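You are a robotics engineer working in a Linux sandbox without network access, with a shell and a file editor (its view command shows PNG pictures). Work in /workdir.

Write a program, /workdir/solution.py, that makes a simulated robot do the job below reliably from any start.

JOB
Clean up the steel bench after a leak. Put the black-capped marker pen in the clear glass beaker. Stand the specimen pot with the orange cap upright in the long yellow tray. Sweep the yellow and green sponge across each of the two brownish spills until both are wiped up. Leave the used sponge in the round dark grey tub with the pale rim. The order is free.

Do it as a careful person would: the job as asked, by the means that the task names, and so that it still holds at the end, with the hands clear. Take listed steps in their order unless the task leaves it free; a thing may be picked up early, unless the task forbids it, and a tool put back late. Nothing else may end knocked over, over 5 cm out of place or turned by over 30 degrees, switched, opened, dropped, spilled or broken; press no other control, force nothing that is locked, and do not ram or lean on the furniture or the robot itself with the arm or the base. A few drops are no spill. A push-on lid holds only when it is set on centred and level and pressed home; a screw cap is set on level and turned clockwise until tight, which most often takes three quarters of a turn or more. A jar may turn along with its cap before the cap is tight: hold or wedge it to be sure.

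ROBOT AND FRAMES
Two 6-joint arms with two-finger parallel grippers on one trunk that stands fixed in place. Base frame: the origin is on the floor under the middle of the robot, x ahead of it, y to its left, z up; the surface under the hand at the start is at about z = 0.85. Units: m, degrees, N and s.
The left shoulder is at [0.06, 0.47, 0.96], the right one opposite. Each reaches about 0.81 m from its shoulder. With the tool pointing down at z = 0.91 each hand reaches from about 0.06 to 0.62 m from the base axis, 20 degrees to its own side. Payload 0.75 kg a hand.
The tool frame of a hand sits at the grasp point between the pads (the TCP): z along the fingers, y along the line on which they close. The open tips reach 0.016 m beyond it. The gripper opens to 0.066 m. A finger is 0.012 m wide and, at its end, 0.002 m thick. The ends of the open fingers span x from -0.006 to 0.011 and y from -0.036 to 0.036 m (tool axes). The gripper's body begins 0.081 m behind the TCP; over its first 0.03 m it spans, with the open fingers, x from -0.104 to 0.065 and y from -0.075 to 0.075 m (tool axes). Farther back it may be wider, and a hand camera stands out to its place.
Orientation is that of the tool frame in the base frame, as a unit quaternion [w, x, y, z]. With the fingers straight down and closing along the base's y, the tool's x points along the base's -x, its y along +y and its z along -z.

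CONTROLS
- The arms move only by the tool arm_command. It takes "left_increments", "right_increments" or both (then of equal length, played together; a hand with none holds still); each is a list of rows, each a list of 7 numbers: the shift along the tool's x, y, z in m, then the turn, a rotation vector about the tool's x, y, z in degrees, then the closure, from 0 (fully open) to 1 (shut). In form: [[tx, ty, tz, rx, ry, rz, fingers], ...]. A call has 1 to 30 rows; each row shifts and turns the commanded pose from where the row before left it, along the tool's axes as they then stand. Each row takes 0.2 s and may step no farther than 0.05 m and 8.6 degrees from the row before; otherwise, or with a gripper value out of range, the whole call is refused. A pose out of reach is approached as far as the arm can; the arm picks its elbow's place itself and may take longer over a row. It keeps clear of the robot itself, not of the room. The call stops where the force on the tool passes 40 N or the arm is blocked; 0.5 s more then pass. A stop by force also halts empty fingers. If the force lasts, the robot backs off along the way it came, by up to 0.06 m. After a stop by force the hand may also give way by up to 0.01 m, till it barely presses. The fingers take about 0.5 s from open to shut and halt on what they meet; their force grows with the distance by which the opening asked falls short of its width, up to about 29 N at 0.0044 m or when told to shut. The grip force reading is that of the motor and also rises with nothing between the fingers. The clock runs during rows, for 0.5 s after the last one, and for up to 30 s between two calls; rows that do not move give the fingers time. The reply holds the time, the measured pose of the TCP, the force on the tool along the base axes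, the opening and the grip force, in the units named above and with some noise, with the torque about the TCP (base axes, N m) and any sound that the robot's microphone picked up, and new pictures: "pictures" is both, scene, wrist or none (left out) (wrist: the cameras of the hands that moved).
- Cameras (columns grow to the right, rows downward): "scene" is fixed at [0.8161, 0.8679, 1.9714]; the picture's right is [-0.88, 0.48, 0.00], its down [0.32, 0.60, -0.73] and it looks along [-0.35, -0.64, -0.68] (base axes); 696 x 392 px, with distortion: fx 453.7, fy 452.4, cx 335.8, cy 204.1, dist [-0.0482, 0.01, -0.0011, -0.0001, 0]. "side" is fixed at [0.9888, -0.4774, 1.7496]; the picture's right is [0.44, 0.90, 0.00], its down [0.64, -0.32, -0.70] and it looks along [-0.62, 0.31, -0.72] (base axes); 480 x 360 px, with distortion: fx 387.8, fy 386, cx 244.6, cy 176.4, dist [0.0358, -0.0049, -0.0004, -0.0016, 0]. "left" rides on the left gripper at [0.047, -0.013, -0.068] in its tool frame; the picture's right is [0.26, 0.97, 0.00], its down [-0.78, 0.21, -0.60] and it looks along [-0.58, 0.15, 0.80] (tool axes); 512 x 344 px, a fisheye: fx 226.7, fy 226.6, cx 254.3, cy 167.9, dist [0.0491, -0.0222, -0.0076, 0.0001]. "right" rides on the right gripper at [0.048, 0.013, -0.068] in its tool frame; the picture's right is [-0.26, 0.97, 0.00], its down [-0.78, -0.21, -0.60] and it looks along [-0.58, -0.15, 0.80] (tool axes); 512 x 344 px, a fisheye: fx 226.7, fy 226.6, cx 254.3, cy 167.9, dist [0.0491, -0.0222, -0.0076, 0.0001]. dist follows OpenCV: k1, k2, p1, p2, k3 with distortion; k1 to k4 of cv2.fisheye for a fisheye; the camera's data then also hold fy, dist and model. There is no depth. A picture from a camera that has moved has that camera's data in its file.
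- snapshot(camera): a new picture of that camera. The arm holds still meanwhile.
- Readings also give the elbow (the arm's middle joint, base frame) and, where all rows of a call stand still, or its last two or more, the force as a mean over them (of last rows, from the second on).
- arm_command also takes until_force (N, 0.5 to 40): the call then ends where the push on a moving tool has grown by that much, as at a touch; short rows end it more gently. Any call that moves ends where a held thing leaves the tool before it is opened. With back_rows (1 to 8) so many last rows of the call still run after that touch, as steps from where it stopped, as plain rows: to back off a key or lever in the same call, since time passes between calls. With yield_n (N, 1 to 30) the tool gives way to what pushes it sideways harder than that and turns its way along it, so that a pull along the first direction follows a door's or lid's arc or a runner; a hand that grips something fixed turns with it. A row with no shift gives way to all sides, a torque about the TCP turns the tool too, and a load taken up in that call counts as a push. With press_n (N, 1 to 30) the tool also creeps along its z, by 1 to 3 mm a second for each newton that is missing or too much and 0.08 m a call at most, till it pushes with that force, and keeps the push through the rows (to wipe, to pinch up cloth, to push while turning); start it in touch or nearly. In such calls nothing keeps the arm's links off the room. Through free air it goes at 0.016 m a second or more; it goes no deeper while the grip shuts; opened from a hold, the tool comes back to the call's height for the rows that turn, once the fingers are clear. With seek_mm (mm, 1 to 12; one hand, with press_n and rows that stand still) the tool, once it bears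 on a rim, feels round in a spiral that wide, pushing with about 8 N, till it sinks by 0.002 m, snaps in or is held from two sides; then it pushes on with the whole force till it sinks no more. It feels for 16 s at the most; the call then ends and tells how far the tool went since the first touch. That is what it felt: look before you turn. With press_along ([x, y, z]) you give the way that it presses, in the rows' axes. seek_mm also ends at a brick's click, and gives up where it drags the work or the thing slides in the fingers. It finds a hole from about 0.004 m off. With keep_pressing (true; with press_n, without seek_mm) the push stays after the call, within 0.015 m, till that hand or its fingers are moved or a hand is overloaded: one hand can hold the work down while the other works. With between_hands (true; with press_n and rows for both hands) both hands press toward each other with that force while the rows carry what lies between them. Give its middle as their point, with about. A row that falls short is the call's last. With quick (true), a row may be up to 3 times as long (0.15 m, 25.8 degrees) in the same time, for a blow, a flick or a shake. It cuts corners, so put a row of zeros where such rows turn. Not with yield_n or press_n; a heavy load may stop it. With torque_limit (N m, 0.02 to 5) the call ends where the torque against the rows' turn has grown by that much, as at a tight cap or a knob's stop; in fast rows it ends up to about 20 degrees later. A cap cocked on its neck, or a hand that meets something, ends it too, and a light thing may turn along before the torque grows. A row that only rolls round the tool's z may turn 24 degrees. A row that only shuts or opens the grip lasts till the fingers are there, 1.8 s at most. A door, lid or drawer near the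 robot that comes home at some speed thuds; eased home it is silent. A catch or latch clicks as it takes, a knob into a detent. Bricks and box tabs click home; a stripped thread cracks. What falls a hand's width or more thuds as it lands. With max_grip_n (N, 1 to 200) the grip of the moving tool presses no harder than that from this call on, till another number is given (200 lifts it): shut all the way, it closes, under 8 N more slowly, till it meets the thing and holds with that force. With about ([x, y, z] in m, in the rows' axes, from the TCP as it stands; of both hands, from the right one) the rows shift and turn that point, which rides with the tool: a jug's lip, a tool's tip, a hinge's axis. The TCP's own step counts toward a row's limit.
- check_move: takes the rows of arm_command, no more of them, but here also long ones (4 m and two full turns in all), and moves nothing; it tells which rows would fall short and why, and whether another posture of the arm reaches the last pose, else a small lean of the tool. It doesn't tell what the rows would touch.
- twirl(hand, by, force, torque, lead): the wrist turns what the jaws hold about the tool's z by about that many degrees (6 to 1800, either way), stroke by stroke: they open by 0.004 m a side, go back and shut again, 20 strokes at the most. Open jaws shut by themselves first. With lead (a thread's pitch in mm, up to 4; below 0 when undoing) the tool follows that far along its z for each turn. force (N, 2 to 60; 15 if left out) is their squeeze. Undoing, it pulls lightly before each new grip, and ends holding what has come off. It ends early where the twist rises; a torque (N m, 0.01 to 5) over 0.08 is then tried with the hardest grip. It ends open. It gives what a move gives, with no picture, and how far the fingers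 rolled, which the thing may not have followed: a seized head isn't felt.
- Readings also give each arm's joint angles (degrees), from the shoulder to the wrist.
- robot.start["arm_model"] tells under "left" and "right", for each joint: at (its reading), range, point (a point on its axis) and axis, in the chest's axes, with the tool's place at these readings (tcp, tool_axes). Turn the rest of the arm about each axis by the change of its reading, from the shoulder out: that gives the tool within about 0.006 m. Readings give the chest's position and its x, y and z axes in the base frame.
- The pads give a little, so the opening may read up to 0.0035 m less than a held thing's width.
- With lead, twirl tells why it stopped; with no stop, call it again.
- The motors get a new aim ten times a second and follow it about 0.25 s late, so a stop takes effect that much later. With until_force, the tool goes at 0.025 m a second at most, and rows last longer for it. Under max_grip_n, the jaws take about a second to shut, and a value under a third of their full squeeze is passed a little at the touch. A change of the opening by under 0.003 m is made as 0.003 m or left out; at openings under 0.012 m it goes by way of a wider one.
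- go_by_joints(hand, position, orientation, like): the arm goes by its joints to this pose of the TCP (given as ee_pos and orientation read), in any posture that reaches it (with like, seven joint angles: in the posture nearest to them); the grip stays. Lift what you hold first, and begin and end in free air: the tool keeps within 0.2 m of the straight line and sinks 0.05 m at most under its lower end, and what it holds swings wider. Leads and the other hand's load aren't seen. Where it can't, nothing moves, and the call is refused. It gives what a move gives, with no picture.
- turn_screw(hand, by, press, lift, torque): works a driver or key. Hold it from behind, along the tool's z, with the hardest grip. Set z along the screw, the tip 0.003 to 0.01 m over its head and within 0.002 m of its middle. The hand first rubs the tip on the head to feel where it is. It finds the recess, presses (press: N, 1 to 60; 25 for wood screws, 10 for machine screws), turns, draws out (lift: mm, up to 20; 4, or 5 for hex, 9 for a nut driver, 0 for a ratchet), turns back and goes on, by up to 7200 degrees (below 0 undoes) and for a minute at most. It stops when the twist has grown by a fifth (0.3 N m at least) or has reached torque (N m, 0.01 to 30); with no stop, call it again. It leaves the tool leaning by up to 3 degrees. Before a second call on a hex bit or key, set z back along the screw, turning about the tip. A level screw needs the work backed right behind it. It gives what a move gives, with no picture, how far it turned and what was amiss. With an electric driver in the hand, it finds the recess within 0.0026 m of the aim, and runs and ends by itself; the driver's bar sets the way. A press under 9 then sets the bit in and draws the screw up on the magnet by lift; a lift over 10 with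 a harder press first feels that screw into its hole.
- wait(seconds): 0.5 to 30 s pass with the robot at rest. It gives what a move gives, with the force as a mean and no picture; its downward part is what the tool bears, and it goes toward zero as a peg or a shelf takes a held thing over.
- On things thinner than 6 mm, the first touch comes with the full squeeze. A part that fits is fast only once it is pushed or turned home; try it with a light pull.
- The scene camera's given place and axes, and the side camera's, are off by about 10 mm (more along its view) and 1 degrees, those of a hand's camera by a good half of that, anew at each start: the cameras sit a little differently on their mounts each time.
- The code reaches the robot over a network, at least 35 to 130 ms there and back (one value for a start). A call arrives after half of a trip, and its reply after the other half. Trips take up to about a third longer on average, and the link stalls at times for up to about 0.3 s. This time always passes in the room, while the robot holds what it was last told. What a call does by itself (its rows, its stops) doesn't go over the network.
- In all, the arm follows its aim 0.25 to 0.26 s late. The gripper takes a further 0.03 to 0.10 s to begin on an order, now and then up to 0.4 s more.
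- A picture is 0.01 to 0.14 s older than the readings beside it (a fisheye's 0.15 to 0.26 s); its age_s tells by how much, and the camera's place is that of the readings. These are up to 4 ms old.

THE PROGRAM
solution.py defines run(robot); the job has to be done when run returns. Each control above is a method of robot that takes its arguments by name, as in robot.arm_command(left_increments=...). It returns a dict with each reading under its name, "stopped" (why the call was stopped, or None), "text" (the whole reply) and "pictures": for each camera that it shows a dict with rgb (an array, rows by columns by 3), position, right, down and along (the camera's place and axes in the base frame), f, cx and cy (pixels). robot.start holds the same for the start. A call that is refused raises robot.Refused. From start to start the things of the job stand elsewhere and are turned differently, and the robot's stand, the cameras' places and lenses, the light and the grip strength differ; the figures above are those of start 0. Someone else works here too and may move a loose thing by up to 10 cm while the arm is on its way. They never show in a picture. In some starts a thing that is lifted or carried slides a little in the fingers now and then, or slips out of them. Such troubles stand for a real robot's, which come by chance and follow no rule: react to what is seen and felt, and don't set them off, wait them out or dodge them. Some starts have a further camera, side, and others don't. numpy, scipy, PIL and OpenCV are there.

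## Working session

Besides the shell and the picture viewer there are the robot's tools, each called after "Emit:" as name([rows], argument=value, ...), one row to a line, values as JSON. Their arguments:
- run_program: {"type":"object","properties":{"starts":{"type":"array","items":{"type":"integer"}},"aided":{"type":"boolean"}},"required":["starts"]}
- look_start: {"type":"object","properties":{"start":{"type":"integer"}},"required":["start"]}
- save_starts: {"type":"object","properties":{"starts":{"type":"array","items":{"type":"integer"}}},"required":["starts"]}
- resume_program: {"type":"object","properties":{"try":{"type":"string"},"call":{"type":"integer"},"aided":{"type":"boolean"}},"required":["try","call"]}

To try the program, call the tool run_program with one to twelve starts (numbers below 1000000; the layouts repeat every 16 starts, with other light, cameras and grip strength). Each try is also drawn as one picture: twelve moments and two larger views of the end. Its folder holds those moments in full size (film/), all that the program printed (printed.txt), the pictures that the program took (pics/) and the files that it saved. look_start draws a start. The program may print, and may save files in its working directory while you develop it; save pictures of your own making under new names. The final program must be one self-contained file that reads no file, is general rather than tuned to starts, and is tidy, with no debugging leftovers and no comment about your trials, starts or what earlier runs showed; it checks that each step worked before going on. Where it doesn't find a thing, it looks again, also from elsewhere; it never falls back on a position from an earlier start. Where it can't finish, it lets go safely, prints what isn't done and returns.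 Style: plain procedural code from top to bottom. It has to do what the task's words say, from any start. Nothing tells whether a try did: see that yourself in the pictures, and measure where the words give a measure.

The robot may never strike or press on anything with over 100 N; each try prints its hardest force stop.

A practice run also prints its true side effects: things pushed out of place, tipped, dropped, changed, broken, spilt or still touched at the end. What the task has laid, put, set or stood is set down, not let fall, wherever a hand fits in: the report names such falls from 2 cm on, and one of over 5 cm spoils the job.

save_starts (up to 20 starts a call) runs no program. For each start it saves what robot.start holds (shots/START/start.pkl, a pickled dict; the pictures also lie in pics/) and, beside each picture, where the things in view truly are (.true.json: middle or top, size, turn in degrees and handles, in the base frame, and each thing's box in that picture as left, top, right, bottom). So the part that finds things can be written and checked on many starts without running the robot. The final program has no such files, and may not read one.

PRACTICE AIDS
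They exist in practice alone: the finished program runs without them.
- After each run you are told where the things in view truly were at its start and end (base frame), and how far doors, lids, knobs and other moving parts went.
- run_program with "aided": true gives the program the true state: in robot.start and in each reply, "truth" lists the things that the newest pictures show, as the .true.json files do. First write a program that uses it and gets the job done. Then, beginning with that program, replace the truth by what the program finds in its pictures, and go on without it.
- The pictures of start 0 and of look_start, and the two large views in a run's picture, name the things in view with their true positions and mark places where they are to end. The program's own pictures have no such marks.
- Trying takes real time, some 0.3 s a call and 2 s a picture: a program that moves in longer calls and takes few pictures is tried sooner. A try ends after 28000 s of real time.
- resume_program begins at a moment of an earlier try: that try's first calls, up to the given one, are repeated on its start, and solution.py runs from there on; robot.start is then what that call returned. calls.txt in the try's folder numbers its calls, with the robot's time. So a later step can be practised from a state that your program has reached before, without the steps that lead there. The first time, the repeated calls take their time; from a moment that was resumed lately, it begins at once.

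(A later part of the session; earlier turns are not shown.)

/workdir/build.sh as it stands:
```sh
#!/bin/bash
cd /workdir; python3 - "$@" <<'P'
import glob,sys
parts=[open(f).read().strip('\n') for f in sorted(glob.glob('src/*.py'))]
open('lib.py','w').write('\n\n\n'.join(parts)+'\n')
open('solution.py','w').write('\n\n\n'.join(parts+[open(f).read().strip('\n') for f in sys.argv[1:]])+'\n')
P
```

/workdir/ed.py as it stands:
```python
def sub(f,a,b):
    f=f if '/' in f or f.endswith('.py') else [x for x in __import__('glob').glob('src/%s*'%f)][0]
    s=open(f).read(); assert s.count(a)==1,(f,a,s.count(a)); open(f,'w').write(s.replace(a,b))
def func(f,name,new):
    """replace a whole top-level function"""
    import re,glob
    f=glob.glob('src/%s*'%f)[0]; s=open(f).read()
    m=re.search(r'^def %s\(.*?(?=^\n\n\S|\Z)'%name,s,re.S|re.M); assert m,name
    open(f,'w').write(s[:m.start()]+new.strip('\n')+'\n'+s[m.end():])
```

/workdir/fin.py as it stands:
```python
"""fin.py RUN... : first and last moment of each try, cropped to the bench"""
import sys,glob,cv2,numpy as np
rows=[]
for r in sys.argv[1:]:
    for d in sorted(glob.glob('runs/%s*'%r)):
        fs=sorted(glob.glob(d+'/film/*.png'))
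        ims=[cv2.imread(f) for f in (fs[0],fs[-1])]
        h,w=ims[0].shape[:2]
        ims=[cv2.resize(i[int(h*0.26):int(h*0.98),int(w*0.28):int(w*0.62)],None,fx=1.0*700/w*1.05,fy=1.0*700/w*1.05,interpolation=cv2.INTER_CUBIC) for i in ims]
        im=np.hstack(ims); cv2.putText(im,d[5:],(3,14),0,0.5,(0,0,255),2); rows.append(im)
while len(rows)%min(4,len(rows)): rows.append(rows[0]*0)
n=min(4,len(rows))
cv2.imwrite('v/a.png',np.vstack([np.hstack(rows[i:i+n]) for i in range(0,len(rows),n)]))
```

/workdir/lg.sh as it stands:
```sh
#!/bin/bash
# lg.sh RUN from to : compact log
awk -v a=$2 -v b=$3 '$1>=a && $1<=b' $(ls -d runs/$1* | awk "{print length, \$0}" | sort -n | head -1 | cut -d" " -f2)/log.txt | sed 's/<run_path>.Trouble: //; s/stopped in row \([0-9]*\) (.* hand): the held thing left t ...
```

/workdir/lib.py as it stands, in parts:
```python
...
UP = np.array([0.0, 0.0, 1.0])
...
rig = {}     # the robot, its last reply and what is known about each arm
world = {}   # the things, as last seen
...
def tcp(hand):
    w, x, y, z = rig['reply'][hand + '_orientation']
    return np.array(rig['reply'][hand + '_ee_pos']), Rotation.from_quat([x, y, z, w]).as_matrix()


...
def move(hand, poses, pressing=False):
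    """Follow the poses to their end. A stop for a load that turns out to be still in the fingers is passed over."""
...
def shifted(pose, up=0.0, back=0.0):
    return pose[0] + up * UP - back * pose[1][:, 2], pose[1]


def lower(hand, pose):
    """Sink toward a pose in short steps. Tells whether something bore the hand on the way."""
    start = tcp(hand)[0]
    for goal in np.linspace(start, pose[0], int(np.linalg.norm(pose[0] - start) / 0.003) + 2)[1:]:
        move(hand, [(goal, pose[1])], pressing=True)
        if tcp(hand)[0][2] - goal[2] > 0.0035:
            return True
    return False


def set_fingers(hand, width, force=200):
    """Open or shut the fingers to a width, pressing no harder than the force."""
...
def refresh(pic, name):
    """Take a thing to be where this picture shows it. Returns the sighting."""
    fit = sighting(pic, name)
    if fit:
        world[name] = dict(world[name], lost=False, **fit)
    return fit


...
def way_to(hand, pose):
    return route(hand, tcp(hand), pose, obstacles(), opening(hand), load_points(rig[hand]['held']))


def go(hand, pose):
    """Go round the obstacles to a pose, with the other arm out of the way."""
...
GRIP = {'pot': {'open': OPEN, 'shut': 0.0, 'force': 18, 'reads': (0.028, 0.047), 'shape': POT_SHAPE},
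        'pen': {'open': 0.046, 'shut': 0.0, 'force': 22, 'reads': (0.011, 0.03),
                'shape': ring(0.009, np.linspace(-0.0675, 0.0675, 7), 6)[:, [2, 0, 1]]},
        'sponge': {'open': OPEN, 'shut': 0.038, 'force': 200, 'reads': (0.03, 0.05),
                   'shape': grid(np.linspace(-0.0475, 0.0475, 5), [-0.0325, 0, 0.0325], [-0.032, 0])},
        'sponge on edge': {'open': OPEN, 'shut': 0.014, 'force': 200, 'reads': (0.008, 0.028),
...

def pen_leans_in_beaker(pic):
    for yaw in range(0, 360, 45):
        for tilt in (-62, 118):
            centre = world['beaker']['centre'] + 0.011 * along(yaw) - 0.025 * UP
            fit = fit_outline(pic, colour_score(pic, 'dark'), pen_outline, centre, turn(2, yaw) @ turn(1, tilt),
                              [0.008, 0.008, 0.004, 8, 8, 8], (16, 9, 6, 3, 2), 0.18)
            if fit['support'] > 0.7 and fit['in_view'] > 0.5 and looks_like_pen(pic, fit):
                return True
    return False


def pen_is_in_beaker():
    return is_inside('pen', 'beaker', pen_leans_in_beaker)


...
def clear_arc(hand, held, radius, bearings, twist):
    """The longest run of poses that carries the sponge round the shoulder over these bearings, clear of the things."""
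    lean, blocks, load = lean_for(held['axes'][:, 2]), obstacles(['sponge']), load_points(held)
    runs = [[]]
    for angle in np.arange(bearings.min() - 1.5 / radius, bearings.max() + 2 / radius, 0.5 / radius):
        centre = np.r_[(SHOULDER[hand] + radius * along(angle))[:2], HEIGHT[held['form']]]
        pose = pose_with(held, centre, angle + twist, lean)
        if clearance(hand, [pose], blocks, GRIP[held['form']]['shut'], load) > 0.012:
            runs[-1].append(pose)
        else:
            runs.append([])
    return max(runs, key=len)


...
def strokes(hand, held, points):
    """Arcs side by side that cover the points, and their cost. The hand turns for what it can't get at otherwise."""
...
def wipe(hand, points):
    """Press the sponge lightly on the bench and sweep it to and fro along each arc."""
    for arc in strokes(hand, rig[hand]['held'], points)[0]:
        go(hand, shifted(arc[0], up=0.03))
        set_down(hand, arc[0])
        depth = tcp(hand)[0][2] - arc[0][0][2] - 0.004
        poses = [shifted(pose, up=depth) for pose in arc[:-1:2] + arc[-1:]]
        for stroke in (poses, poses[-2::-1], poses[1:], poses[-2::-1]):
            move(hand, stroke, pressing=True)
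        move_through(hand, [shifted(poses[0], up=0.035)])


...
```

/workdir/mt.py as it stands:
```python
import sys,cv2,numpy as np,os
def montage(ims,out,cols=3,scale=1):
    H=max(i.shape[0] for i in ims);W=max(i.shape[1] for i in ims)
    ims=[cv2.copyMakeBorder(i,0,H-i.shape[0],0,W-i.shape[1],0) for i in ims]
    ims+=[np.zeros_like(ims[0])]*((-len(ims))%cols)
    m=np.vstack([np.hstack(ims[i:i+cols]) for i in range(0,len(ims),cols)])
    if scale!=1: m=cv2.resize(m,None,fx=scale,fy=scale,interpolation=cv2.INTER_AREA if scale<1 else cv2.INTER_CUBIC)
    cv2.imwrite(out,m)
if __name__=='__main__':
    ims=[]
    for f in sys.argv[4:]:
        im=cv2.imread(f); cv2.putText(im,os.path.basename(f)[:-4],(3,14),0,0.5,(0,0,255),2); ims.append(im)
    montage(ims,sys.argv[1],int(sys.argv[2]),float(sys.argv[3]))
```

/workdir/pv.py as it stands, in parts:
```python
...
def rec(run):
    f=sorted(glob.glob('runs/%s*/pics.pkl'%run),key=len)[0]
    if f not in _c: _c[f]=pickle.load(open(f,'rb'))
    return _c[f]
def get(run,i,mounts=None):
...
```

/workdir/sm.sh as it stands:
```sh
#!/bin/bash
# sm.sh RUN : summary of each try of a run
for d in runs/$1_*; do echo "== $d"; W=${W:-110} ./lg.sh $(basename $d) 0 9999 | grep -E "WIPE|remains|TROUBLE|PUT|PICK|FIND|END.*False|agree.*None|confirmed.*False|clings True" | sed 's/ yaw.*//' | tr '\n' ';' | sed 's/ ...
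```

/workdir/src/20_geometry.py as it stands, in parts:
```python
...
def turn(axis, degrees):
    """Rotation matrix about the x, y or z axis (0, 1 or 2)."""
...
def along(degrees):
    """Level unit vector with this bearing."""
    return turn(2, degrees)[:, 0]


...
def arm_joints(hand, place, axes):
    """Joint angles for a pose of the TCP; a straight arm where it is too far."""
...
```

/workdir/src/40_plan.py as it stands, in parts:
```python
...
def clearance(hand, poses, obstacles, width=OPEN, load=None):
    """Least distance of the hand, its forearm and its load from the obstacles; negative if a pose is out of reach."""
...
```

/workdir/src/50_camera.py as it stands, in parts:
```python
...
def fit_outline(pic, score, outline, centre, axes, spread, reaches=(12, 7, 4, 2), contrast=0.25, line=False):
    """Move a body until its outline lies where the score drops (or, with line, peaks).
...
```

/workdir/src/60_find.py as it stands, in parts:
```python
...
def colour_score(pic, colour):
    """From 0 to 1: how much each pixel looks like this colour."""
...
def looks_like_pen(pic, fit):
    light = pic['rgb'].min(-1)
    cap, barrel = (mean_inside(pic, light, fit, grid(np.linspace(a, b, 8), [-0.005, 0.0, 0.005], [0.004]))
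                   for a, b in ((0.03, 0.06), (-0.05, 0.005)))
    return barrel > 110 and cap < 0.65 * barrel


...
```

```bash
cd /workdir && ./sm.sh 031 && python3 fin.py 031
```

```text
== runs/031_start33
 34.7 PICK left pot [0.363,-0.079,0.914];108.8 PICK left pen [0.497,0.151,0.859];137.4 PUT left 1 [0.413,0.33,0.859];155.2 PICK left pen [0.416,0.331,0.859];193.7 TROUBLE the pen met the rim of the beaker;242.7 PICK left sponge [0.374,0.178,0.882];273.2 WIPE left [0.456,0.002] 4264 (p34);344.4 remains 0 (p39);344.4 PUT left 40 [0.383,-0,0.882];360.8 PICK right sponge [0.384,-0.000,0.882];391.1 WIPE right [0.486,-0.164] 4896 (p47);478.9 remains 0 (p52);
 519.0 END park_hands True cpu 0 real 1809
== runs/031_start34
 36.0 PICK left pot [0.359,-0.085,0.914];117.9 PICK left sponge [0.393,0.208,0.882];149.7 PUT left 1 [0.379,-0.03,0.882];167.7 PICK right sponge [0.379,-0.031,0.882];200.8 WIPE right [0.454,-0.002] 4956 (p31);236.8 TROUBLE no clear way for the right hand;238.9 WIPE right [0.454,-0.002] 4956;273.8 TROUBLE no clear way for the right hand;275.8 WIPE right [0.454,-0.002] 4956;311.4 TROUBLE no clear way for the right hand;313.5 WIPE right [0.454,-0.002] 4956;350.8 TROUBLE no clear way for the right hand;352.9 WIPE right [0.454,-0.002] 4956;390.1 TROUBLE no clear way for the right hand;392.2 WIPE right [0.454,-0.002] 4956;430.2 TROUBLE no clear way for the right hand;432.3 END wipe_spills False cpu 12 real 1767;432.3 PUT right 40 [0.379,-0.09,0.882];449.1 PICK left pen [0.495,0.080,0.859];527.9 PICK right sponge [0.380,-0.089,0.882];556.4 WIPE right [0.454,-0.002] 4956 (p48);616.8 remains 0 (p52);616.8 WIPE right [0.479,-0.174] 5264;699.5 remains 0 (p57);
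 740.4 END park_hands True cpu 0 real 2553
== runs/031_start35
 34.8 PICK left pot [0.258,-0.084,0.914];114.8 PICK left sponge [0.327,0.154,0.882];144.2 PUT left 1 [0.278,-0.06,0.882];160.9 PICK right sponge [0.278,-0.060,0.882];193.2 WIPE right [0.343,-0.008] 4812 (p30);260.7 remains 0 (p32);260.7 WIPE right [0.381,-0.174] 5160;305.6 remains 0 (p34);332.7 PICK left pen [0.425,0.083,0.859];
 423.5 END park_hands True cpu 0 real 1425
== runs/031_start36
 32.9 PICK left pot [0.394,-0.128,0.914];107.8 PICK left pen [0.568,0.113,0.859];141.0 PUT left 1 [0.534,0.48,0.859];157.9 PICK left pen [0.538,0.478,0.859];187.8 TROUBLE the beaker is not where it was;187.8 FIND beaker;252.2 PICK left sponge [0.419,0.083,0.882];287.5 PUT left 1 [0.414,0.03,0.882];302.7 PICK right sponge [0.415,0.027,0.882];339.5 WIPE right [0.493,-0.047] 4892 (p47);393.2 remains 0 (p49);393.2 WIPE right [0.513,-0.214] 5548;527.2 remains 0 (p52);
 571.4 END park_hands True cpu 0 real 1975
== runs/031_start37
 34.7 PICK left pot [0.264,-0.080,0.914];115.9 PICK left pen [0.449,0.174,0.859];141.6 PUT left 1 [0.404,0.48,0.859];158.2 PICK left pen [0.401,0.480,0.859];248.3 PICK left sponge [0.291,0.153,0.882];273.8 WIPE left [0.356,0.000] 4948 (p36);344.7 remains 0 (p39);344.7 PUT left 40 [0.284,-0,0.882];363.1 PICK right sponge [0.283,-0.001,0.882];395.8 WIPE right [0.384,-0.168] 4800 (p48);465.3 remains 0 (p53);524.0 confirmed beaker False;524.0 FIND pen;540.1 agree pen None 3.0s (p68);579.6 agree pen None 7.5s (p78);579.6 TROUBLE the pen is nowhere to be seen;
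 593.4 END park_hands True cpu 0 real 1859
== runs/031_start38
 33.5 PICK left pot [0.247,-0.078,0.914];115.1 PICK left pen [0.404,0.153,0.859];191.8 PICK left sponge [0.281,0.135,0.882];221.3 PUT left 1 [0.267,-0.03,0.882];238.4 PICK right sponge [0.268,-0.030,0.882];269.5 WIPE right [0.340,-0.002] 4020 (p39);314.9 remains 0 (p41);314.9 WIPE right [0.377,-0.16] 4992;360.6 remains 0 (p43);
 395.3 END park_hands True cpu 0 real 1374
```

View /workdir/v/a.png

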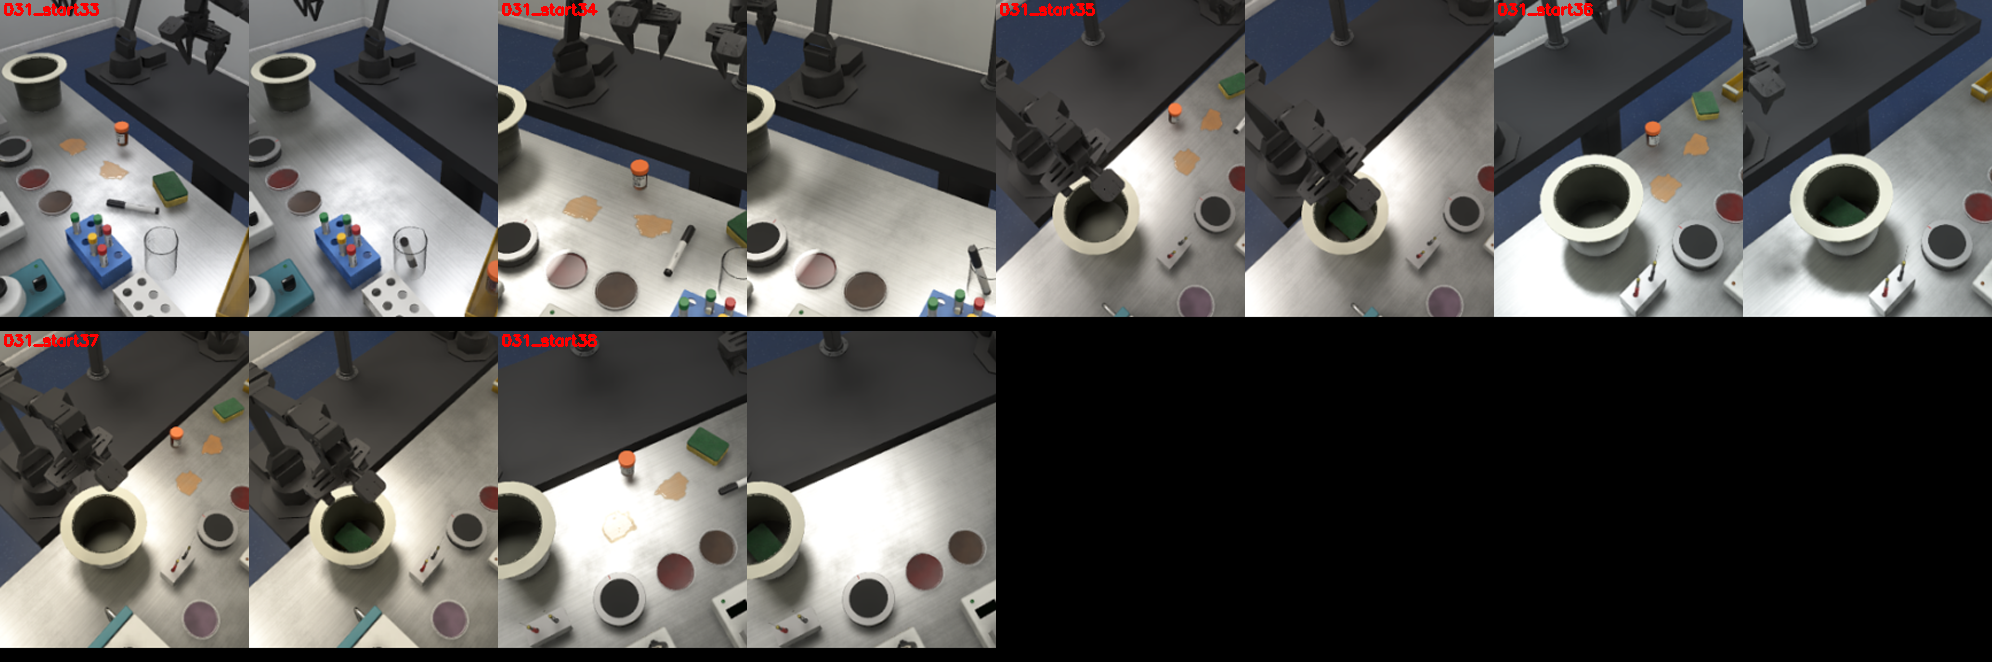

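```bash
cd /workdir && L=1 W=170 ./lg.sh 031_start33 155 225; echo; W=170 ./lg.sh 031_start34 198 242
```

```text
 155.2 PICK left pen [0.416,0.331,0.859] yaw 14 0.3
 156.7 fingers left (0.046,) 0.045 0.0
 156.7 go left [0.336,0.312,0.952] hl [14,20]
 157.8 chose {'turn': 0,'lean': 20,'shift': -0.05,'skew': 0,'cost': 0.333} cost 0.3
 158.9 update pen [0.416,0.326,0.862] yaw 14 sup 0.97 view 1.00 tcp [0.335,0.315,0.952] hl [14,20] (p19)
 162.5 update pen [0.414,0.324,0.863] yaw 14 sup 0.90 view 1.00 tcp [0.357,0.310,0.900] hl [14,20] (p20)
 169.7 lower True at [0.365,0.311,0.869] goal [0.365,0.312,0.858] F [-6.1,-2.1,29]
 169.7 lags [0.2,0,0.1,0.3,2.9,5.6]
 171.8 fingers left (0,22) 0.015 22.3
 174.0 load [-0.045,-0.000,0.023] [-0.941,-0.012,0.336] w 0.015 22.9 (p21)
 174.0 go left [0.548,0.320,1.107] hl [90,-62]
 183.1 chose {'heading': 90,'tilt': 8} cost 0.0
 184.2 load [-0.043,0.000,0.025] [-0.929,0.004,0.369] w 0.015 23.1 (p22)
 184.2 update beaker [0.549,0.331,0.941] yaw 0 sup 0.92 view 0.46 tcp [0.550,0.32,1.105] hl [90,-62]
 188.5 load [-0.043,0.000,0.025] [-0.928,0.004,0.370] w 0.015 23.3 (p23)
 188.5 update beaker [0.548,0.330,0.940] yaw 0 sup 0.89 view 0.46 tcp [0.551,0.321,1.074] hl [90,-60]
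 193.7 lower True at [0.550,0.321,1.066] goal [0.549,0.321,1.046] F [22.8,0.4,2.9]
 193.7 lags [0,1.5,0.9,3.6]
 193.7 TROUBLE the pen met the rim of the beaker
 193.7 go left [0.556,0.333,1.103] hl [-165,-60]
 209.6 chose {'heading': 195,'tilt': 8} cost 0.0
 209.6 go left [0.488,0.272,1.104] hl [-166,-30]
 211.2 chose None cost 3.3
 212.3 update beaker [0.547,0.330,0.949] yaw 0 sup 0.94 view 1.00 tcp [0.488,0.27,1.104] hl [-166,-30] (p24)
 212.3 go left [0.555,0.334,1.112] hl [-165,-60]
 215.6 load [-0.043,-0.000,0.024] [-0.930,-0.013,0.365] w 0.015 22.8 (p25)
 215.6 update beaker [0.542,0.336,0.949] yaw 0 sup 1.00 view 0.41 tcp [0.555,0.336,1.114] hl [-165,-60]
 220.7 load [-0.044,0.000,0.024] [-0.930,-0.010,0.365] w 0.015 22.6 (p26)
 220.7 update beaker [0.542,0.332,0.947] yaw 0 sup 1.00 view 0.50 tcp [0.550,0.338,1.081] hl [-165,-60]

 198.0 fingers right (0.038,200) 0.039 7.0
 200.8 WIPE right [0.454,-0.002] 4956 (p31)
 200.8 go right [0.484,-0.065,0.906] hl [44,20]
 211.3 lower True at [0.485,-0.065,0.871] goal [0.484,-0.065,0.851] F [-1.2,1.1,10.2]
 211.3 lags [-2.4,-1.6,-1.8,0.4,-3,-0.9,0.9,2.9,5.3]
 221.6 go right [0.510,-0.039,0.906] hl [44,20]
 230.7 lower True at [0.511,-0.037,0.869] goal [0.510,-0.039,0.851] F [5.6,6.7,12.3]
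 230.7 lags [-4.9,-2.6,-2.1,0,-3.4,-3.5,0.3,2.9,3.5]
 236.8 go right [0.482,-0.007,0.906] hl [7,20]
 236.8 route room -1.000 n 0 0.1s
 236.8 TROUBLE no clear way for the right hand
 238.9 WIPE right [0.454,-0.002] 4956
 238.9 go right [0.484,-0.065,0.906] hl [44,20]
```

```bash
cd /workdir && L=1 W=170 ./lg.sh 031_start36 170 235; echo; W=170 ./lg.sh 031_start37 195 232;  W=170 ./lg.sh 031_start37 505 600
```

```text
 171.5 lower True at [0.506,0.496,0.869] goal [0.505,0.496,0.858] F [-4.1,0.1,14.6]
 171.5 lags [-0.4,-0.2,0.2,2.1,5]
 174.4 fingers left (0,22) 0.015 19.3
 176.7 load [-0.045,-0.000,0.023] [-0.941,0.006,0.337] w 0.015 18.8 (p22)
 176.7 go left [0.543,0.255,1.107] hl [90,-62]
 186.7 chose {'heading': 90,'tilt': 8} cost 0.0
 187.8 load [-0.045,0,0.022] [-0.942,0.004,0.333] w 0.015 18.9 (p23)
 187.8 update beaker None tcp [0.543,0.253,1.106] hl [91,-62]
 187.8 TROUBLE the beaker is not where it was
 187.8 FIND beaker
 187.8 go left [0.483,0.345,1.09] hl [-143,0]
 202.4 chose None cost 3.2
 203.4 go left [0.436,0.151,1.057] hl [7,30] (p24)
 210.1 chose None cost 5.8
 213.6 agree beaker [0.547,0.261,0.945] yaw 0 0.7s (p27)
 213.6 go left [0.553,0.252,1.108] hl [120,-62]
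 222.9 chose {'heading': 120,'tilt': 8} cost 0.0
 224.0 load [-0.045,-0.000,0.022] [-0.941,0.003,0.335] w 0.015 18.9 (p28)
 224.0 update beaker [0.558,0.267,0.948] yaw 0 sup 1.00 view 0.34 tcp [0.554,0.252,1.109] hl [121,-63]
 228.3 load [-0.046,-0.000,0.023] [-0.941,0.003,0.336] w 0.015 18.8 (p29)
 228.3 update beaker [0.558,0.268,0.953] yaw 0 sup 0.94 view 0.44 tcp [0.563,0.259,1.081] hl [120,-62]

 200.1 update beaker [0.412,0.339,0.942] yaw 0 sup 0.97 view 0.42 tcp [0.413,0.333,1.081] hl [90,-62] (p25)
 211.7 lower False at [0.412,0.331,1.047] goal [0.412,0.331,1.047] F [2.8,2.5,6.1]
 211.7 lags [-0.5,0.1,-1.2,-1,-2.2,-0.8,0.3,-1.1,-1.1,-1.1,-1.1,-0.9]
 218.4 lower True at [0.412,0.336,0.973] goal [0.412,0.337,0.947] F [-6.6,1.4,10.1]
 218.4 lags [-2.4,-1.6,-2.2,-0.2,0.2,2.9,5.6]
 220.8 fingers left (0.066,) 0.066 0.1
 224.0 update beaker [0.412,0.336,0.934] yaw 0 sup 0.93 view 1.00 tcp [0.414,0.401,1.074] hl [91,-63] (p26)
 224.0 go left [0.412,0.336,1.064] hl [99,0]
 229.0 chose None cost 0.8
 230.0 update beaker [0.425,0.337,0.944] yaw 0 sup 0.94 view 1.00 tcp [0.411,0.334,1.064] hl [99,-0] (p27)
 230.0 go left [0.413,0.401,1.055] hl [-80,0]
 510.8 chose None cost 2.6
 511.9 update beaker [0.423,0.334,0.943] yaw 0 sup 0.93 view 1.00 tcp [0.475,0.377,1.052] hl [-140,0] (p63)
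 511.9 go left [0.439,0.244,1.033] hl [100,15]
 523.0 chose None cost 3.2
 524.0 update beaker [0.422,0.331,0.948] yaw 0 sup 0.86 view 1.00 tcp [0.438,0.242,1.034] hl [99,14] (p64)
 524.0 confirmed beaker False
 524.0 FIND pen
 524.0 go left [0.431,0.215,1.054] hl [99,0]
 526.1 chose None cost 2.3
 527.1 go left [0.506,0.409,1.054] hl [-141,0] (p65)
 536.7 chose None cost 3.3
 540.1 agree pen None 3.0s (p68)
 540.1 go right [0.3,-0.32,1.13] hl [35,0]
 540.1 go left [0.32,0.47,1.14] hl [0,0]
 552.0 go right [0.3,-0.11,1.13] hl [45,0] (p69)
 555.1 go right [0.38,-0.17,1.13] hl [40,10] (p70)
 557.7 go left [0.3,0.16,1.13] hl [5,0] (p71)
 557.7 go right [0.32,-0.47,1.14] hl [0,0]
 565.5 go left [0.39,0.22,1.13] hl [10,10] (p72)
 568.2 go left [0.37,0.35,1.13] hl [15,0] (p73)
 571.0 go left [0.44,0.47,1.13] hl [25,0] (p74)
 574.1 go left [0.29,0.48,1.13] hl [25,0] (p75)
 579.6 agree pen None 7.5s (p78)
 579.6 TROUBLE the pen is nowhere to be seen
 588.2 update beaker [0.427,0.349,0.946] yaw 0 sup 0.90 view 0.78 tcp [0.288,0.482,1.130] hl [25,0] (p79)
 588.2 confirmed beaker True
 588.2 END put_pen_in_beaker True cpu 17 real 1855
 588.2 STEP wipe_spills
 588.2 END wipe_spills True cpu 0 real 1855
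 588.2 STEP leave_sponge_in_tub
 590.7 update tub [0.335,-0.480,0.990] yaw 0 sup 0.95 view 0.99 tcp [0.317,-0.473,1.139] hl [0,0] (p80)
 590.7 confirmed tub True
 590.7 END leave_sponge_in_tub True cpu 0 real 1857
 590.7 STEP park_hands
 590.7 go left [0.32,0.47,1.14] hl [0,0]
 592.6 go right [0.32,-0.47,1.14] hl [0,0]
 593.4 END park_hands True cpu 0 real 1859
```

```bash
cd /workdir && python3 pv.py x1.2 c3 031_start33 23 031_start36 23 28 plain 031_start37 61 62 63 64 27 28
```

```text
(no output)
```

View /workdir/v/a.png

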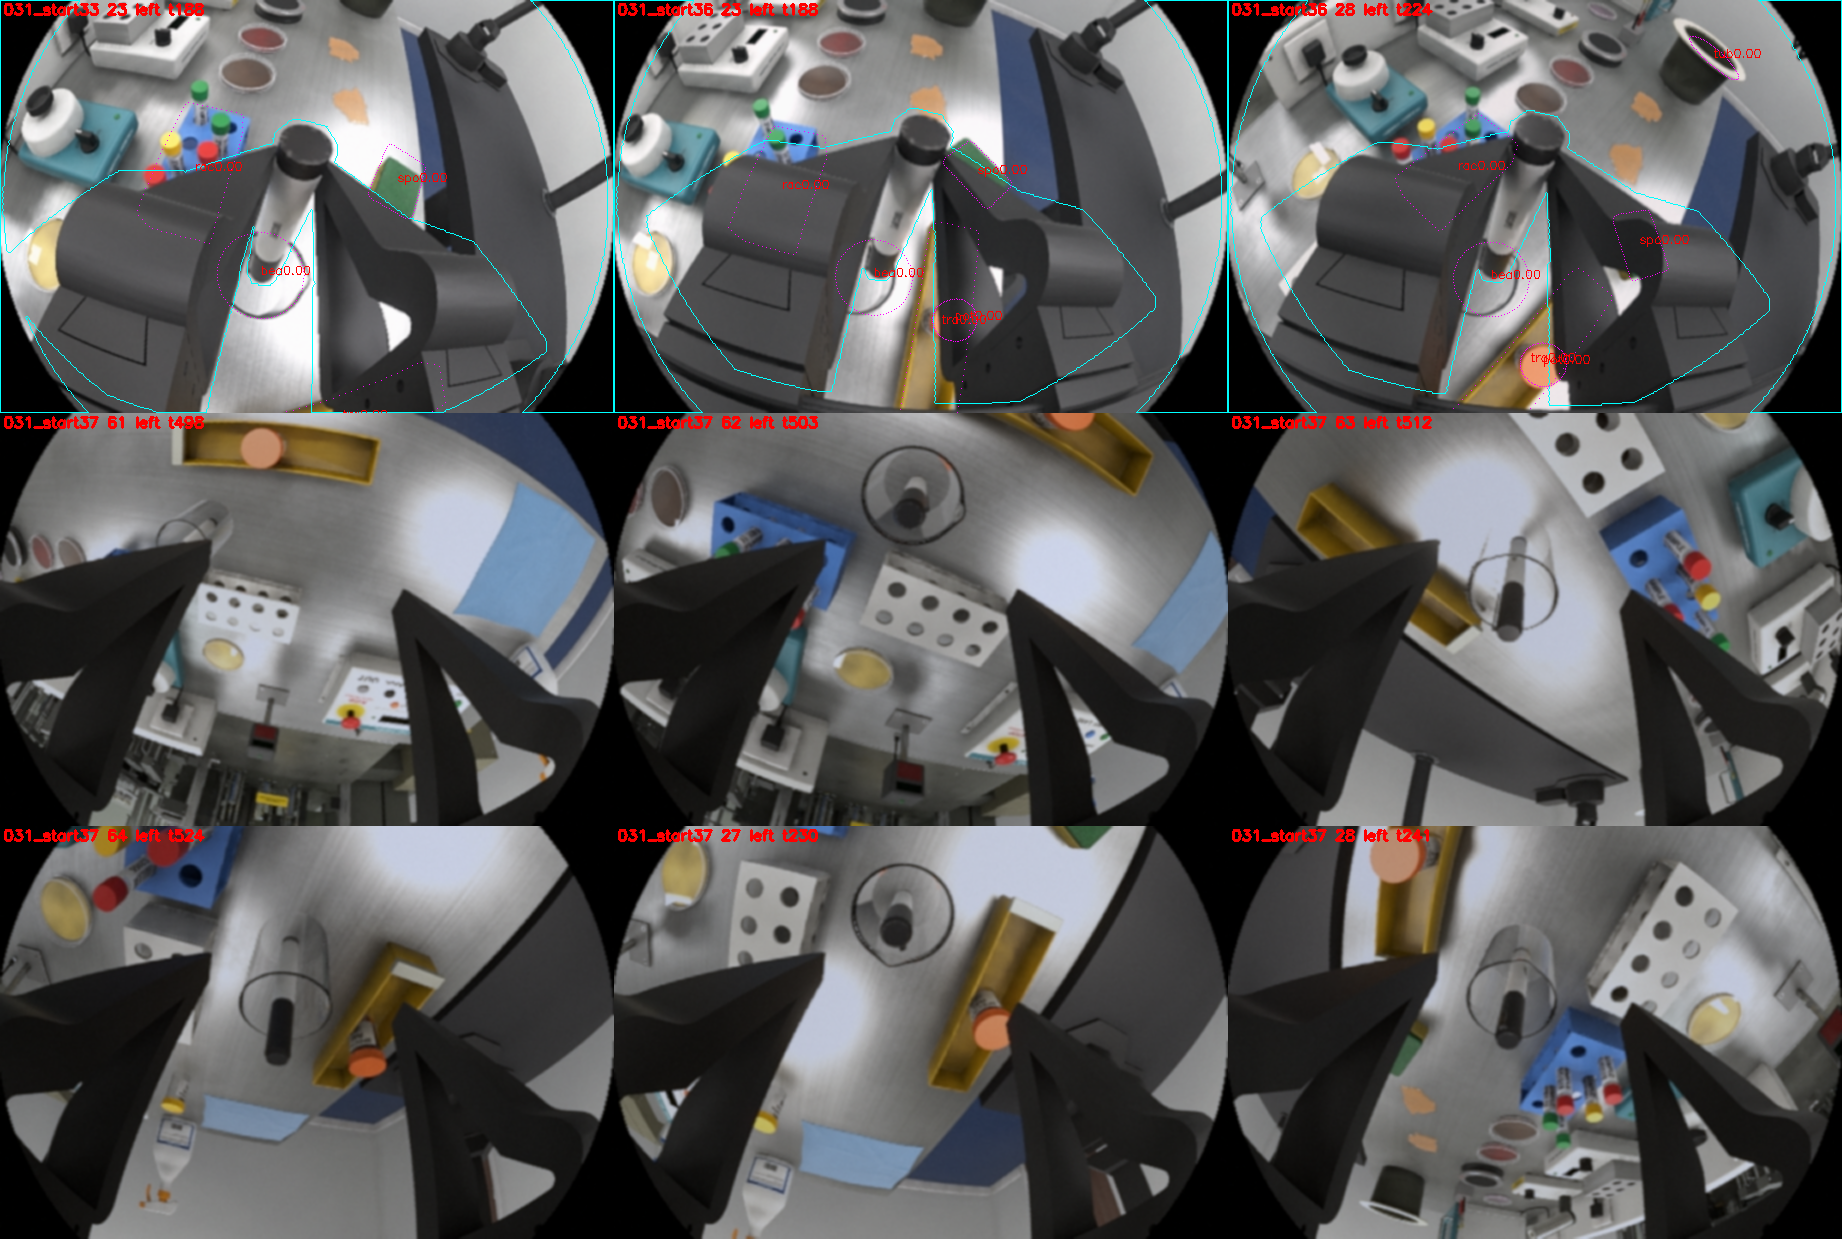

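```bash
cd /workdir && python3 - <<'E'
import glob,re,ast
import numpy as np
free=[];rows=[]
for f in sorted(glob.glob('runs/03[01]_*/log.txt')):
    L=open(f).read().splitlines(); ctx=''
    for i,l in enumerate(L):
        m=re.search(r'(PICK \w+ \w+|PUT|WIPE|update tray|update beaker|update tub)',l)
        if m: ctx=m.group(1)
        if ' lags ' in l:
            lags=ast.literal_eval(l.split('lags')[1].strip()); p=L[i-1]
            hit='lower True' in p
            z=re.search(r'at \[.*?,.*?, (.*?)\] goal \[.*?,.*?, (.*?)\] F \[.*?,.*?, (.*?)\]',p)
            rows.append((ctx,hit,lags,z and round(1000*(float(z[1])-float(z[2]))),z and float(z[3])))
import collections
for c in sorted(set(r[0] for r in rows)):
    R=[r for r in rows if r[0]==c]
    print('==',c,len(R))
    print(' free max',sorted([max(r[2]) for r in R if not r[1]])[-8:])
    print(' before-hit max',sorted([max(r[2][:-3],default=0) for r in R if r[1]])[-8:])
    print(' hits',' '.join('%s/%s/%.0f'%(r[2][-3:],r[3],r[4]) for r in R if r[1])[:1500].replace(', ',','))
E
cat > /tmp/d.py <<'E'
import numpy as np, lib as S
from pv import get,rec
p=get('031_start34',31); held=S.rig['right']['held']
print(S.world['pen'],held)
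for arc in S.strokes('right',held,S.world['spills'][0]['left'] if abs(S.world['spills'][0]['left'][0,1])<0.08 else S.world['spills'][1]['left'])[0]:
    for up in (0,0.03): print(len(arc),up,S.arm_joints('right',*S.shifted(arc[0],up=up)))
E
PYTHONPATH=. python3 /tmp/d.py
```

```text
== PICK left pen 17
 free max []
 before-hit max [-0.1, 0, 0, 0, 0.0, 0.2, 1.1, 2.7]
 hits [0.6,1.9,4.5]/10/14 [-0.3,2.1,4.5]/18/22 [0.8,3.2,5.8]/14/16 [0.1,1.9,4.5]/12/13 [-0.7,1.7,4.2]/9/19 [0.1,2.9,5.5]/17/17 [-0.9,1.8,4.4]/13/16 [0.6,1.5,4.3]/13/13 [0.1,2.7,5.2]/16/18 [0.3,2.9,5.6]/11/29 [-0.8,1.9,4.6]/13/12 [1.3,4.0]/18/14 [-0.2,2.6,5.1]/5/13 [0.2,2.1,5.0]/11/15 [-0.6,2.0,4.7]/10/16 [-0.1,2.1,4.6]/13/21 [0.6,3.4,6.3]/15/18
== PUT 16
 free max []
 before-hit max [0.6, 0.6, 0.6, 0.7, 1.0, 1.5, 1.8, 2.2]
 hits [0.2,3.0,5.9]/27/26 [2.0,2.9,4.8]/22/10 [0.3,1.6,4.2]/24/6 [1.5,3.0,4.7]/19/11 [1.8,3.0,4.7]/28/7 [0.6,0.8,3.6]/24/10 [-0.0,0.6,3.6]/24/16 [1.3,2.7,3.9]/25/7 [1.5,2.8,4.9]/23/10 [1.2,2.5,4.9]/13/12 [1.0,2.2,3.5]/23/8 [-0.1,2.3,4.7]/36/14 [1.9,2.6,4.9]/25/12 [-0.7,2.0,4.8]/28/22 [1.4,3.1,4.1]/21/10 [2.2,3.4,5.5]/25/9
== WIPE 82
 free max []
 before-hit max [1.6, 1.7, 1.7, 2.0, 2.0, 2.2, 2.3, 2.9]
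 hits [0.7,1.8,4.1]/24/10 [2.1,3.4,5.4]/23/10 [1.4,2.9,5.0]/22/15 [1.0,2.3,4.4]/21/11 [1.0,2.5,4.2]/22/13 [1.0,2.7,4.7]/22/9 [1.3,3.2,5.1]/23/10 [1.5,2.7,3.7]/24/10 [1.5,2.8,4.4]/22/13 [1.7,3.0,4.4]/22/11 [1.6,2.8,4.2]/25/9 [2.7,3.0,4.3]/25/10 [0.7,3.2,4.8]/26/7 [1.3,1.8,4.3]/24/10 [1.7,2.6,3.8]/24/12 [1.5,2.7,4.7]/23/11 [1.6,2.7,4.6]/28/10 [1.5,2.8,4.2]/27/10 [1.7,3.1,4.4]/24/12 [1.8,3.3,5.3]/25/10 [1.6,2.5,4.9]/22/5 [1.5,2.8,4.6]/22/9 [1.3,3.1,4.7]/17/11 [0.5,1.9,4.0]/18/8 [1.3,1.3,3.8]/24/7 [1.5,2.8,5.0]/23/8 [0.2,3.2,5.4]/14/19 [1.2,2.4,3.9]/24/12 [0.7,2.2,3.7]/18/11 [0.8,2.3,3.7]/18/13 [0.9,2.2,3.8]/21/12 [1.8,2.3,4.7]/22/11 [1.8,2.4,4.2]/22/10 [1.0,2.2,4.6]/22/12 [1.7,3.4,5.2]/23/10 [2.4,3.0,4.5]/21/12 [0.9,2.0,3.9]/22/10 [1.0,2.7,4.0]/22/10 [0.7,3.1,4.6]/22/11 [-0.1,2.7,5.5]/23/7 [0.9,2.9,5.3]/20/10 [0.3,2.9,3.5]/18/12 [2.2,2.4,5.1]/19/5 [1.3,2.8,5.2]/20/9 [1.4,2.9,3.8]/18/8 [0.6,1.7,4.3]/16/12 [3.3,2.9,6.1]/17/6 [2.4,3.4,4.7]/16/10 [2.5,2.3,5.0]/14/10 [1.7,1.9,4.0]/15/8 [1.8,2.7,5.2]/14/11 [1.3,2.6,3.8]/15/8 [2.6,2.4,4.9]/19/6 [1.3,3.3,5.2]/19/10 [2.5,3.1,5.0]/19/11 [1.3,2.9,4.2]/21/10 [1.5,2.4,4.0]/24/9 [2.1,3.0,5.5]/23/10 [1.0,2.7,4.1]/28/10 [2.2,3.3,5.1]/29/9 [1.0,2.1,3.5]/29/10 [1.6,3.2,4.1]/30/10 [1.5,2.5,3.8]/24/13 [0.6,2.0,3.6]/25/13 [0.2,3.0,5.1]/23/6 [1.1,3.3,4.3]/24/8 [0.8,2.8,4.3]/21/10 [1.5,2.6,3.5]/24/6 [1.9,3.2,5.1]/20/11 [1
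== update beaker 25
 free max [0.6, 0.8, 0.8, 0.9, 1.1, 1.1, 1.7, 2.1]
 before-hit max [-0.7, -0.2, -0.2, 0.0, 0.1, 0.1, 0.1, 0.7]
 hits [0.1,2.9,5.7]/17/13 [-0.9,1.9,4.3]/31/14 [0.3,2.9,5.6]/25/16 [-0.9,0.8,3.5]/27/12 [-1.8,1.1,3.7]/30/6 [0.6,3.2,5.9]/14/12 [1.5,0.9,3.6]/20/3 [-0.8,2.1,5.0]/26/11 [-0.9,1.9,4.5]/22/9 [-0.3,1.2,4.0]/21/13 [-0.2,2.7,5.2]/19/10 [0.2,2.9,5.6]/25/10 [-1.5,1.3,4.1]/16/16
== update tray 24
 free max [0.2, 0.5, 0.8, 1.1, 1.2, 1.3, 1.4, 2.7]
 before-hit max [-0.5, -0.5, -0.3, -0.0, 0.1, 0.3, 0.8, 1.0]
 hits [0.1,1.7,3.9]/19/18 [0.1,2.6,5.1]/22/19 [2.4,3.4,4.9]/22/18 [0.0,2.3,4.1]/18/25 [0.0,2.5,4.4]/22/18 [3.2,3.3,3.9]/15/18 [-1.2,1.6,4.2]/25/15 [-1.0,1.3,3.8]/24/16 [0.7,3.4,5.8]/24/24 [0.3,3.0,5.9]/24/13 [0.8,2.8,4.7]/16/23 [1.5,3.1,3.7]/18/22
== update tub 12
 free max [-0.3, 0.0, 0.0, 0.2, 0.3, 0.4, 0.5, 1.8]
 before-hit max []
 hits Traceback (most recent call last):
  File "/tmp/d.py", line 1, in <module>
    import numpy as np, lib as S
  File "/workdir/lib.py", line 4, in <module>
    import cv2
ModuleNotFoundError: No module named 'cv2'
```

```bash
cd /workdir && cp /tmp/d.py t34.py && python3 t34.py
```

```text
{'form': 'pen', 'centre': array([0.4954, 0.0805, 0.859 ]), 'yaw': np.float64(-179.09798929751753), 'doubt': np.float64(0.039335757808959704)} {'name': 'sponge', 'form': 'sponge', 'centre': array([-0.004 ,  0.    , -0.0041]), 'axes': array([[-0.9424,  0.0005, -0.3345],
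       [-0.    ,  1.    ,  0.0016],
       [ 0.3345,  0.0015, -0.9424]])}
17 0 [43.5651 38.5858 69.287   0.     52.5879  0.    ]
17 0.03 [43.5651 36.774  66.5959  0.     57.0909 -0.    ]
7 0 [43.7166 47.4543 52.8466  0.     60.16   -0.    ]
7 0.03 [43.7166 46.2415 49.3337  0.     64.8856 -0.    ]
5 0 [ 51.9067  53.8236  40.6978 -14.2674  71.7962  47.2717]
5 0.03 [ 51.9067  53.4253  35.7298 -13.9025  77.0015  45.9162]
```

```bash
cd /workdir && cat > /tmp/e.py <<'E'
from ed import *
func('30','lower','''
def lower(hand, pose):
    """Sink toward a pose in short steps. Tells whether something bore the hand on the way."""
    start, held = tcp(hand)[0], rig[hand]['held']
    trail = 0.0048 if held and held['name'] != 'sponge' else 0.0035
    for goal in np.linspace(start, pose[0], int(np.linalg.norm(pose[0] - start) / 0.003) + 2)[1:]:
        move(hand, [(goal, pose[1])], pressing=True)
        if tcp(hand)[0][2] - goal[2] > trail:
            return True
    return False
''')
func('90','pen_leans_in_beaker','''
def pen_shows_in_beaker(pic):
    """The pen leans on the rim or stands on its end, either way up."""
    for tilt, yaw in product((-62, 118, -88, 92), range(0, 360, 45)):
        centre = world['beaker']['centre'] + 0.011 * along(yaw) - 0.025 * UP
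        fit = fit_outline(pic, colour_score(pic, 'dark'), pen_outline, centre, turn(2, yaw) @ turn(1, tilt),
                          [0.008, 0.008, 0.004, 8, 8, 8], (16, 9, 6, 3, 2), 0.18)
        if fit['support'] > 0.7 and fit['in_view'] > 0.5 and looks_like_pen(pic, fit):
            return True
    return False
''')
sub('90',"'beaker', pen_leans_in_beaker)","'beaker', pen_shows_in_beaker)")
sub('90',"""        if clearance(hand, [pose], blocks, GRIP[held['form']]['shut'], load) > 0.012:""",
"""        if clearance(hand, [pose, shifted(pose, up=0.035)], blocks, GRIP[held['form']]['shut'], load) > 0.012:""")
sub('90',"""        go(hand, shifted(arc[0], up=0.03))
""","""        above = shifted(arc[0], up=0.03)
        if way_to(hand, above)[1] < 0.003:
            continue
        go(hand, above)
""")
E
cp /tmp/e.py e_.py; python3 e_.py && ./build.sh debug.py && cat > t35.py <<'E'
import os; os.environ['OMP_NUM_THREADS']='1'
import numpy as np,lib as S,sys,glob,re,multiprocessing as mp
from pv import get,rec
def job(d):
    run=os.path.basename(d); R=rec(run); out=''
    held=[i for i,r in enumerate(R) if any(r['arms'][h]['held'] and r['arms'][h]['held']['name']=='pen' for h in S.HANDS)]
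    for i,r in enumerate(R):
        if r['camera']!='left' or 'beaker' not in r['world'] or r['arms']['left']['held']: continue
        p=get(run,i)
        if np.linalg.norm(p['at']-S.world['beaker']['centre'])>0.27: continue
        if S.refresh(p,'beaker'): out+=' %d%s%s'%(i,'+' if i>max(held) else '-','Y' if S.pen_shows_in_beaker(p) else 'n')
    return run+out
if __name__=='__main__':
    with mp.Pool(2) as P:
        for o in P.imap(job,sorted(sum([glob.glob('runs/%s_*'%a) for a in sys.argv[1:]],[]))): print(o)
E
time python3 t35.py 030 031
```

```text
030_start21 25+Y 26+n 27+Y 28+Y 61+n 62+Y 63+Y
030_start24 49+Y 50+Y 52+Y
030_start26 68+Y 69+Y 71+Y
030_start27 16-n 35+Y
030_start31 57+Y 58+Y 60+Y
030_start32 16-n 23+Y 43+n 44+Y
031_start33 27+Y 60+Y
031_start34 39+Y 40+Y 64+Y
031_start35 45+Y 46+Y 50+n 51+Y
031_start36 30+Y 59+Y 60+Y
031_start37 26+Y 27+n 28+Y 29+Y 62+n 63+Y 64+n 65+n 66+Y 74+Y
031_start38 17-n 24+Y
real	0m39.002s
user	1m9.534s
sys	0m1.751s
```

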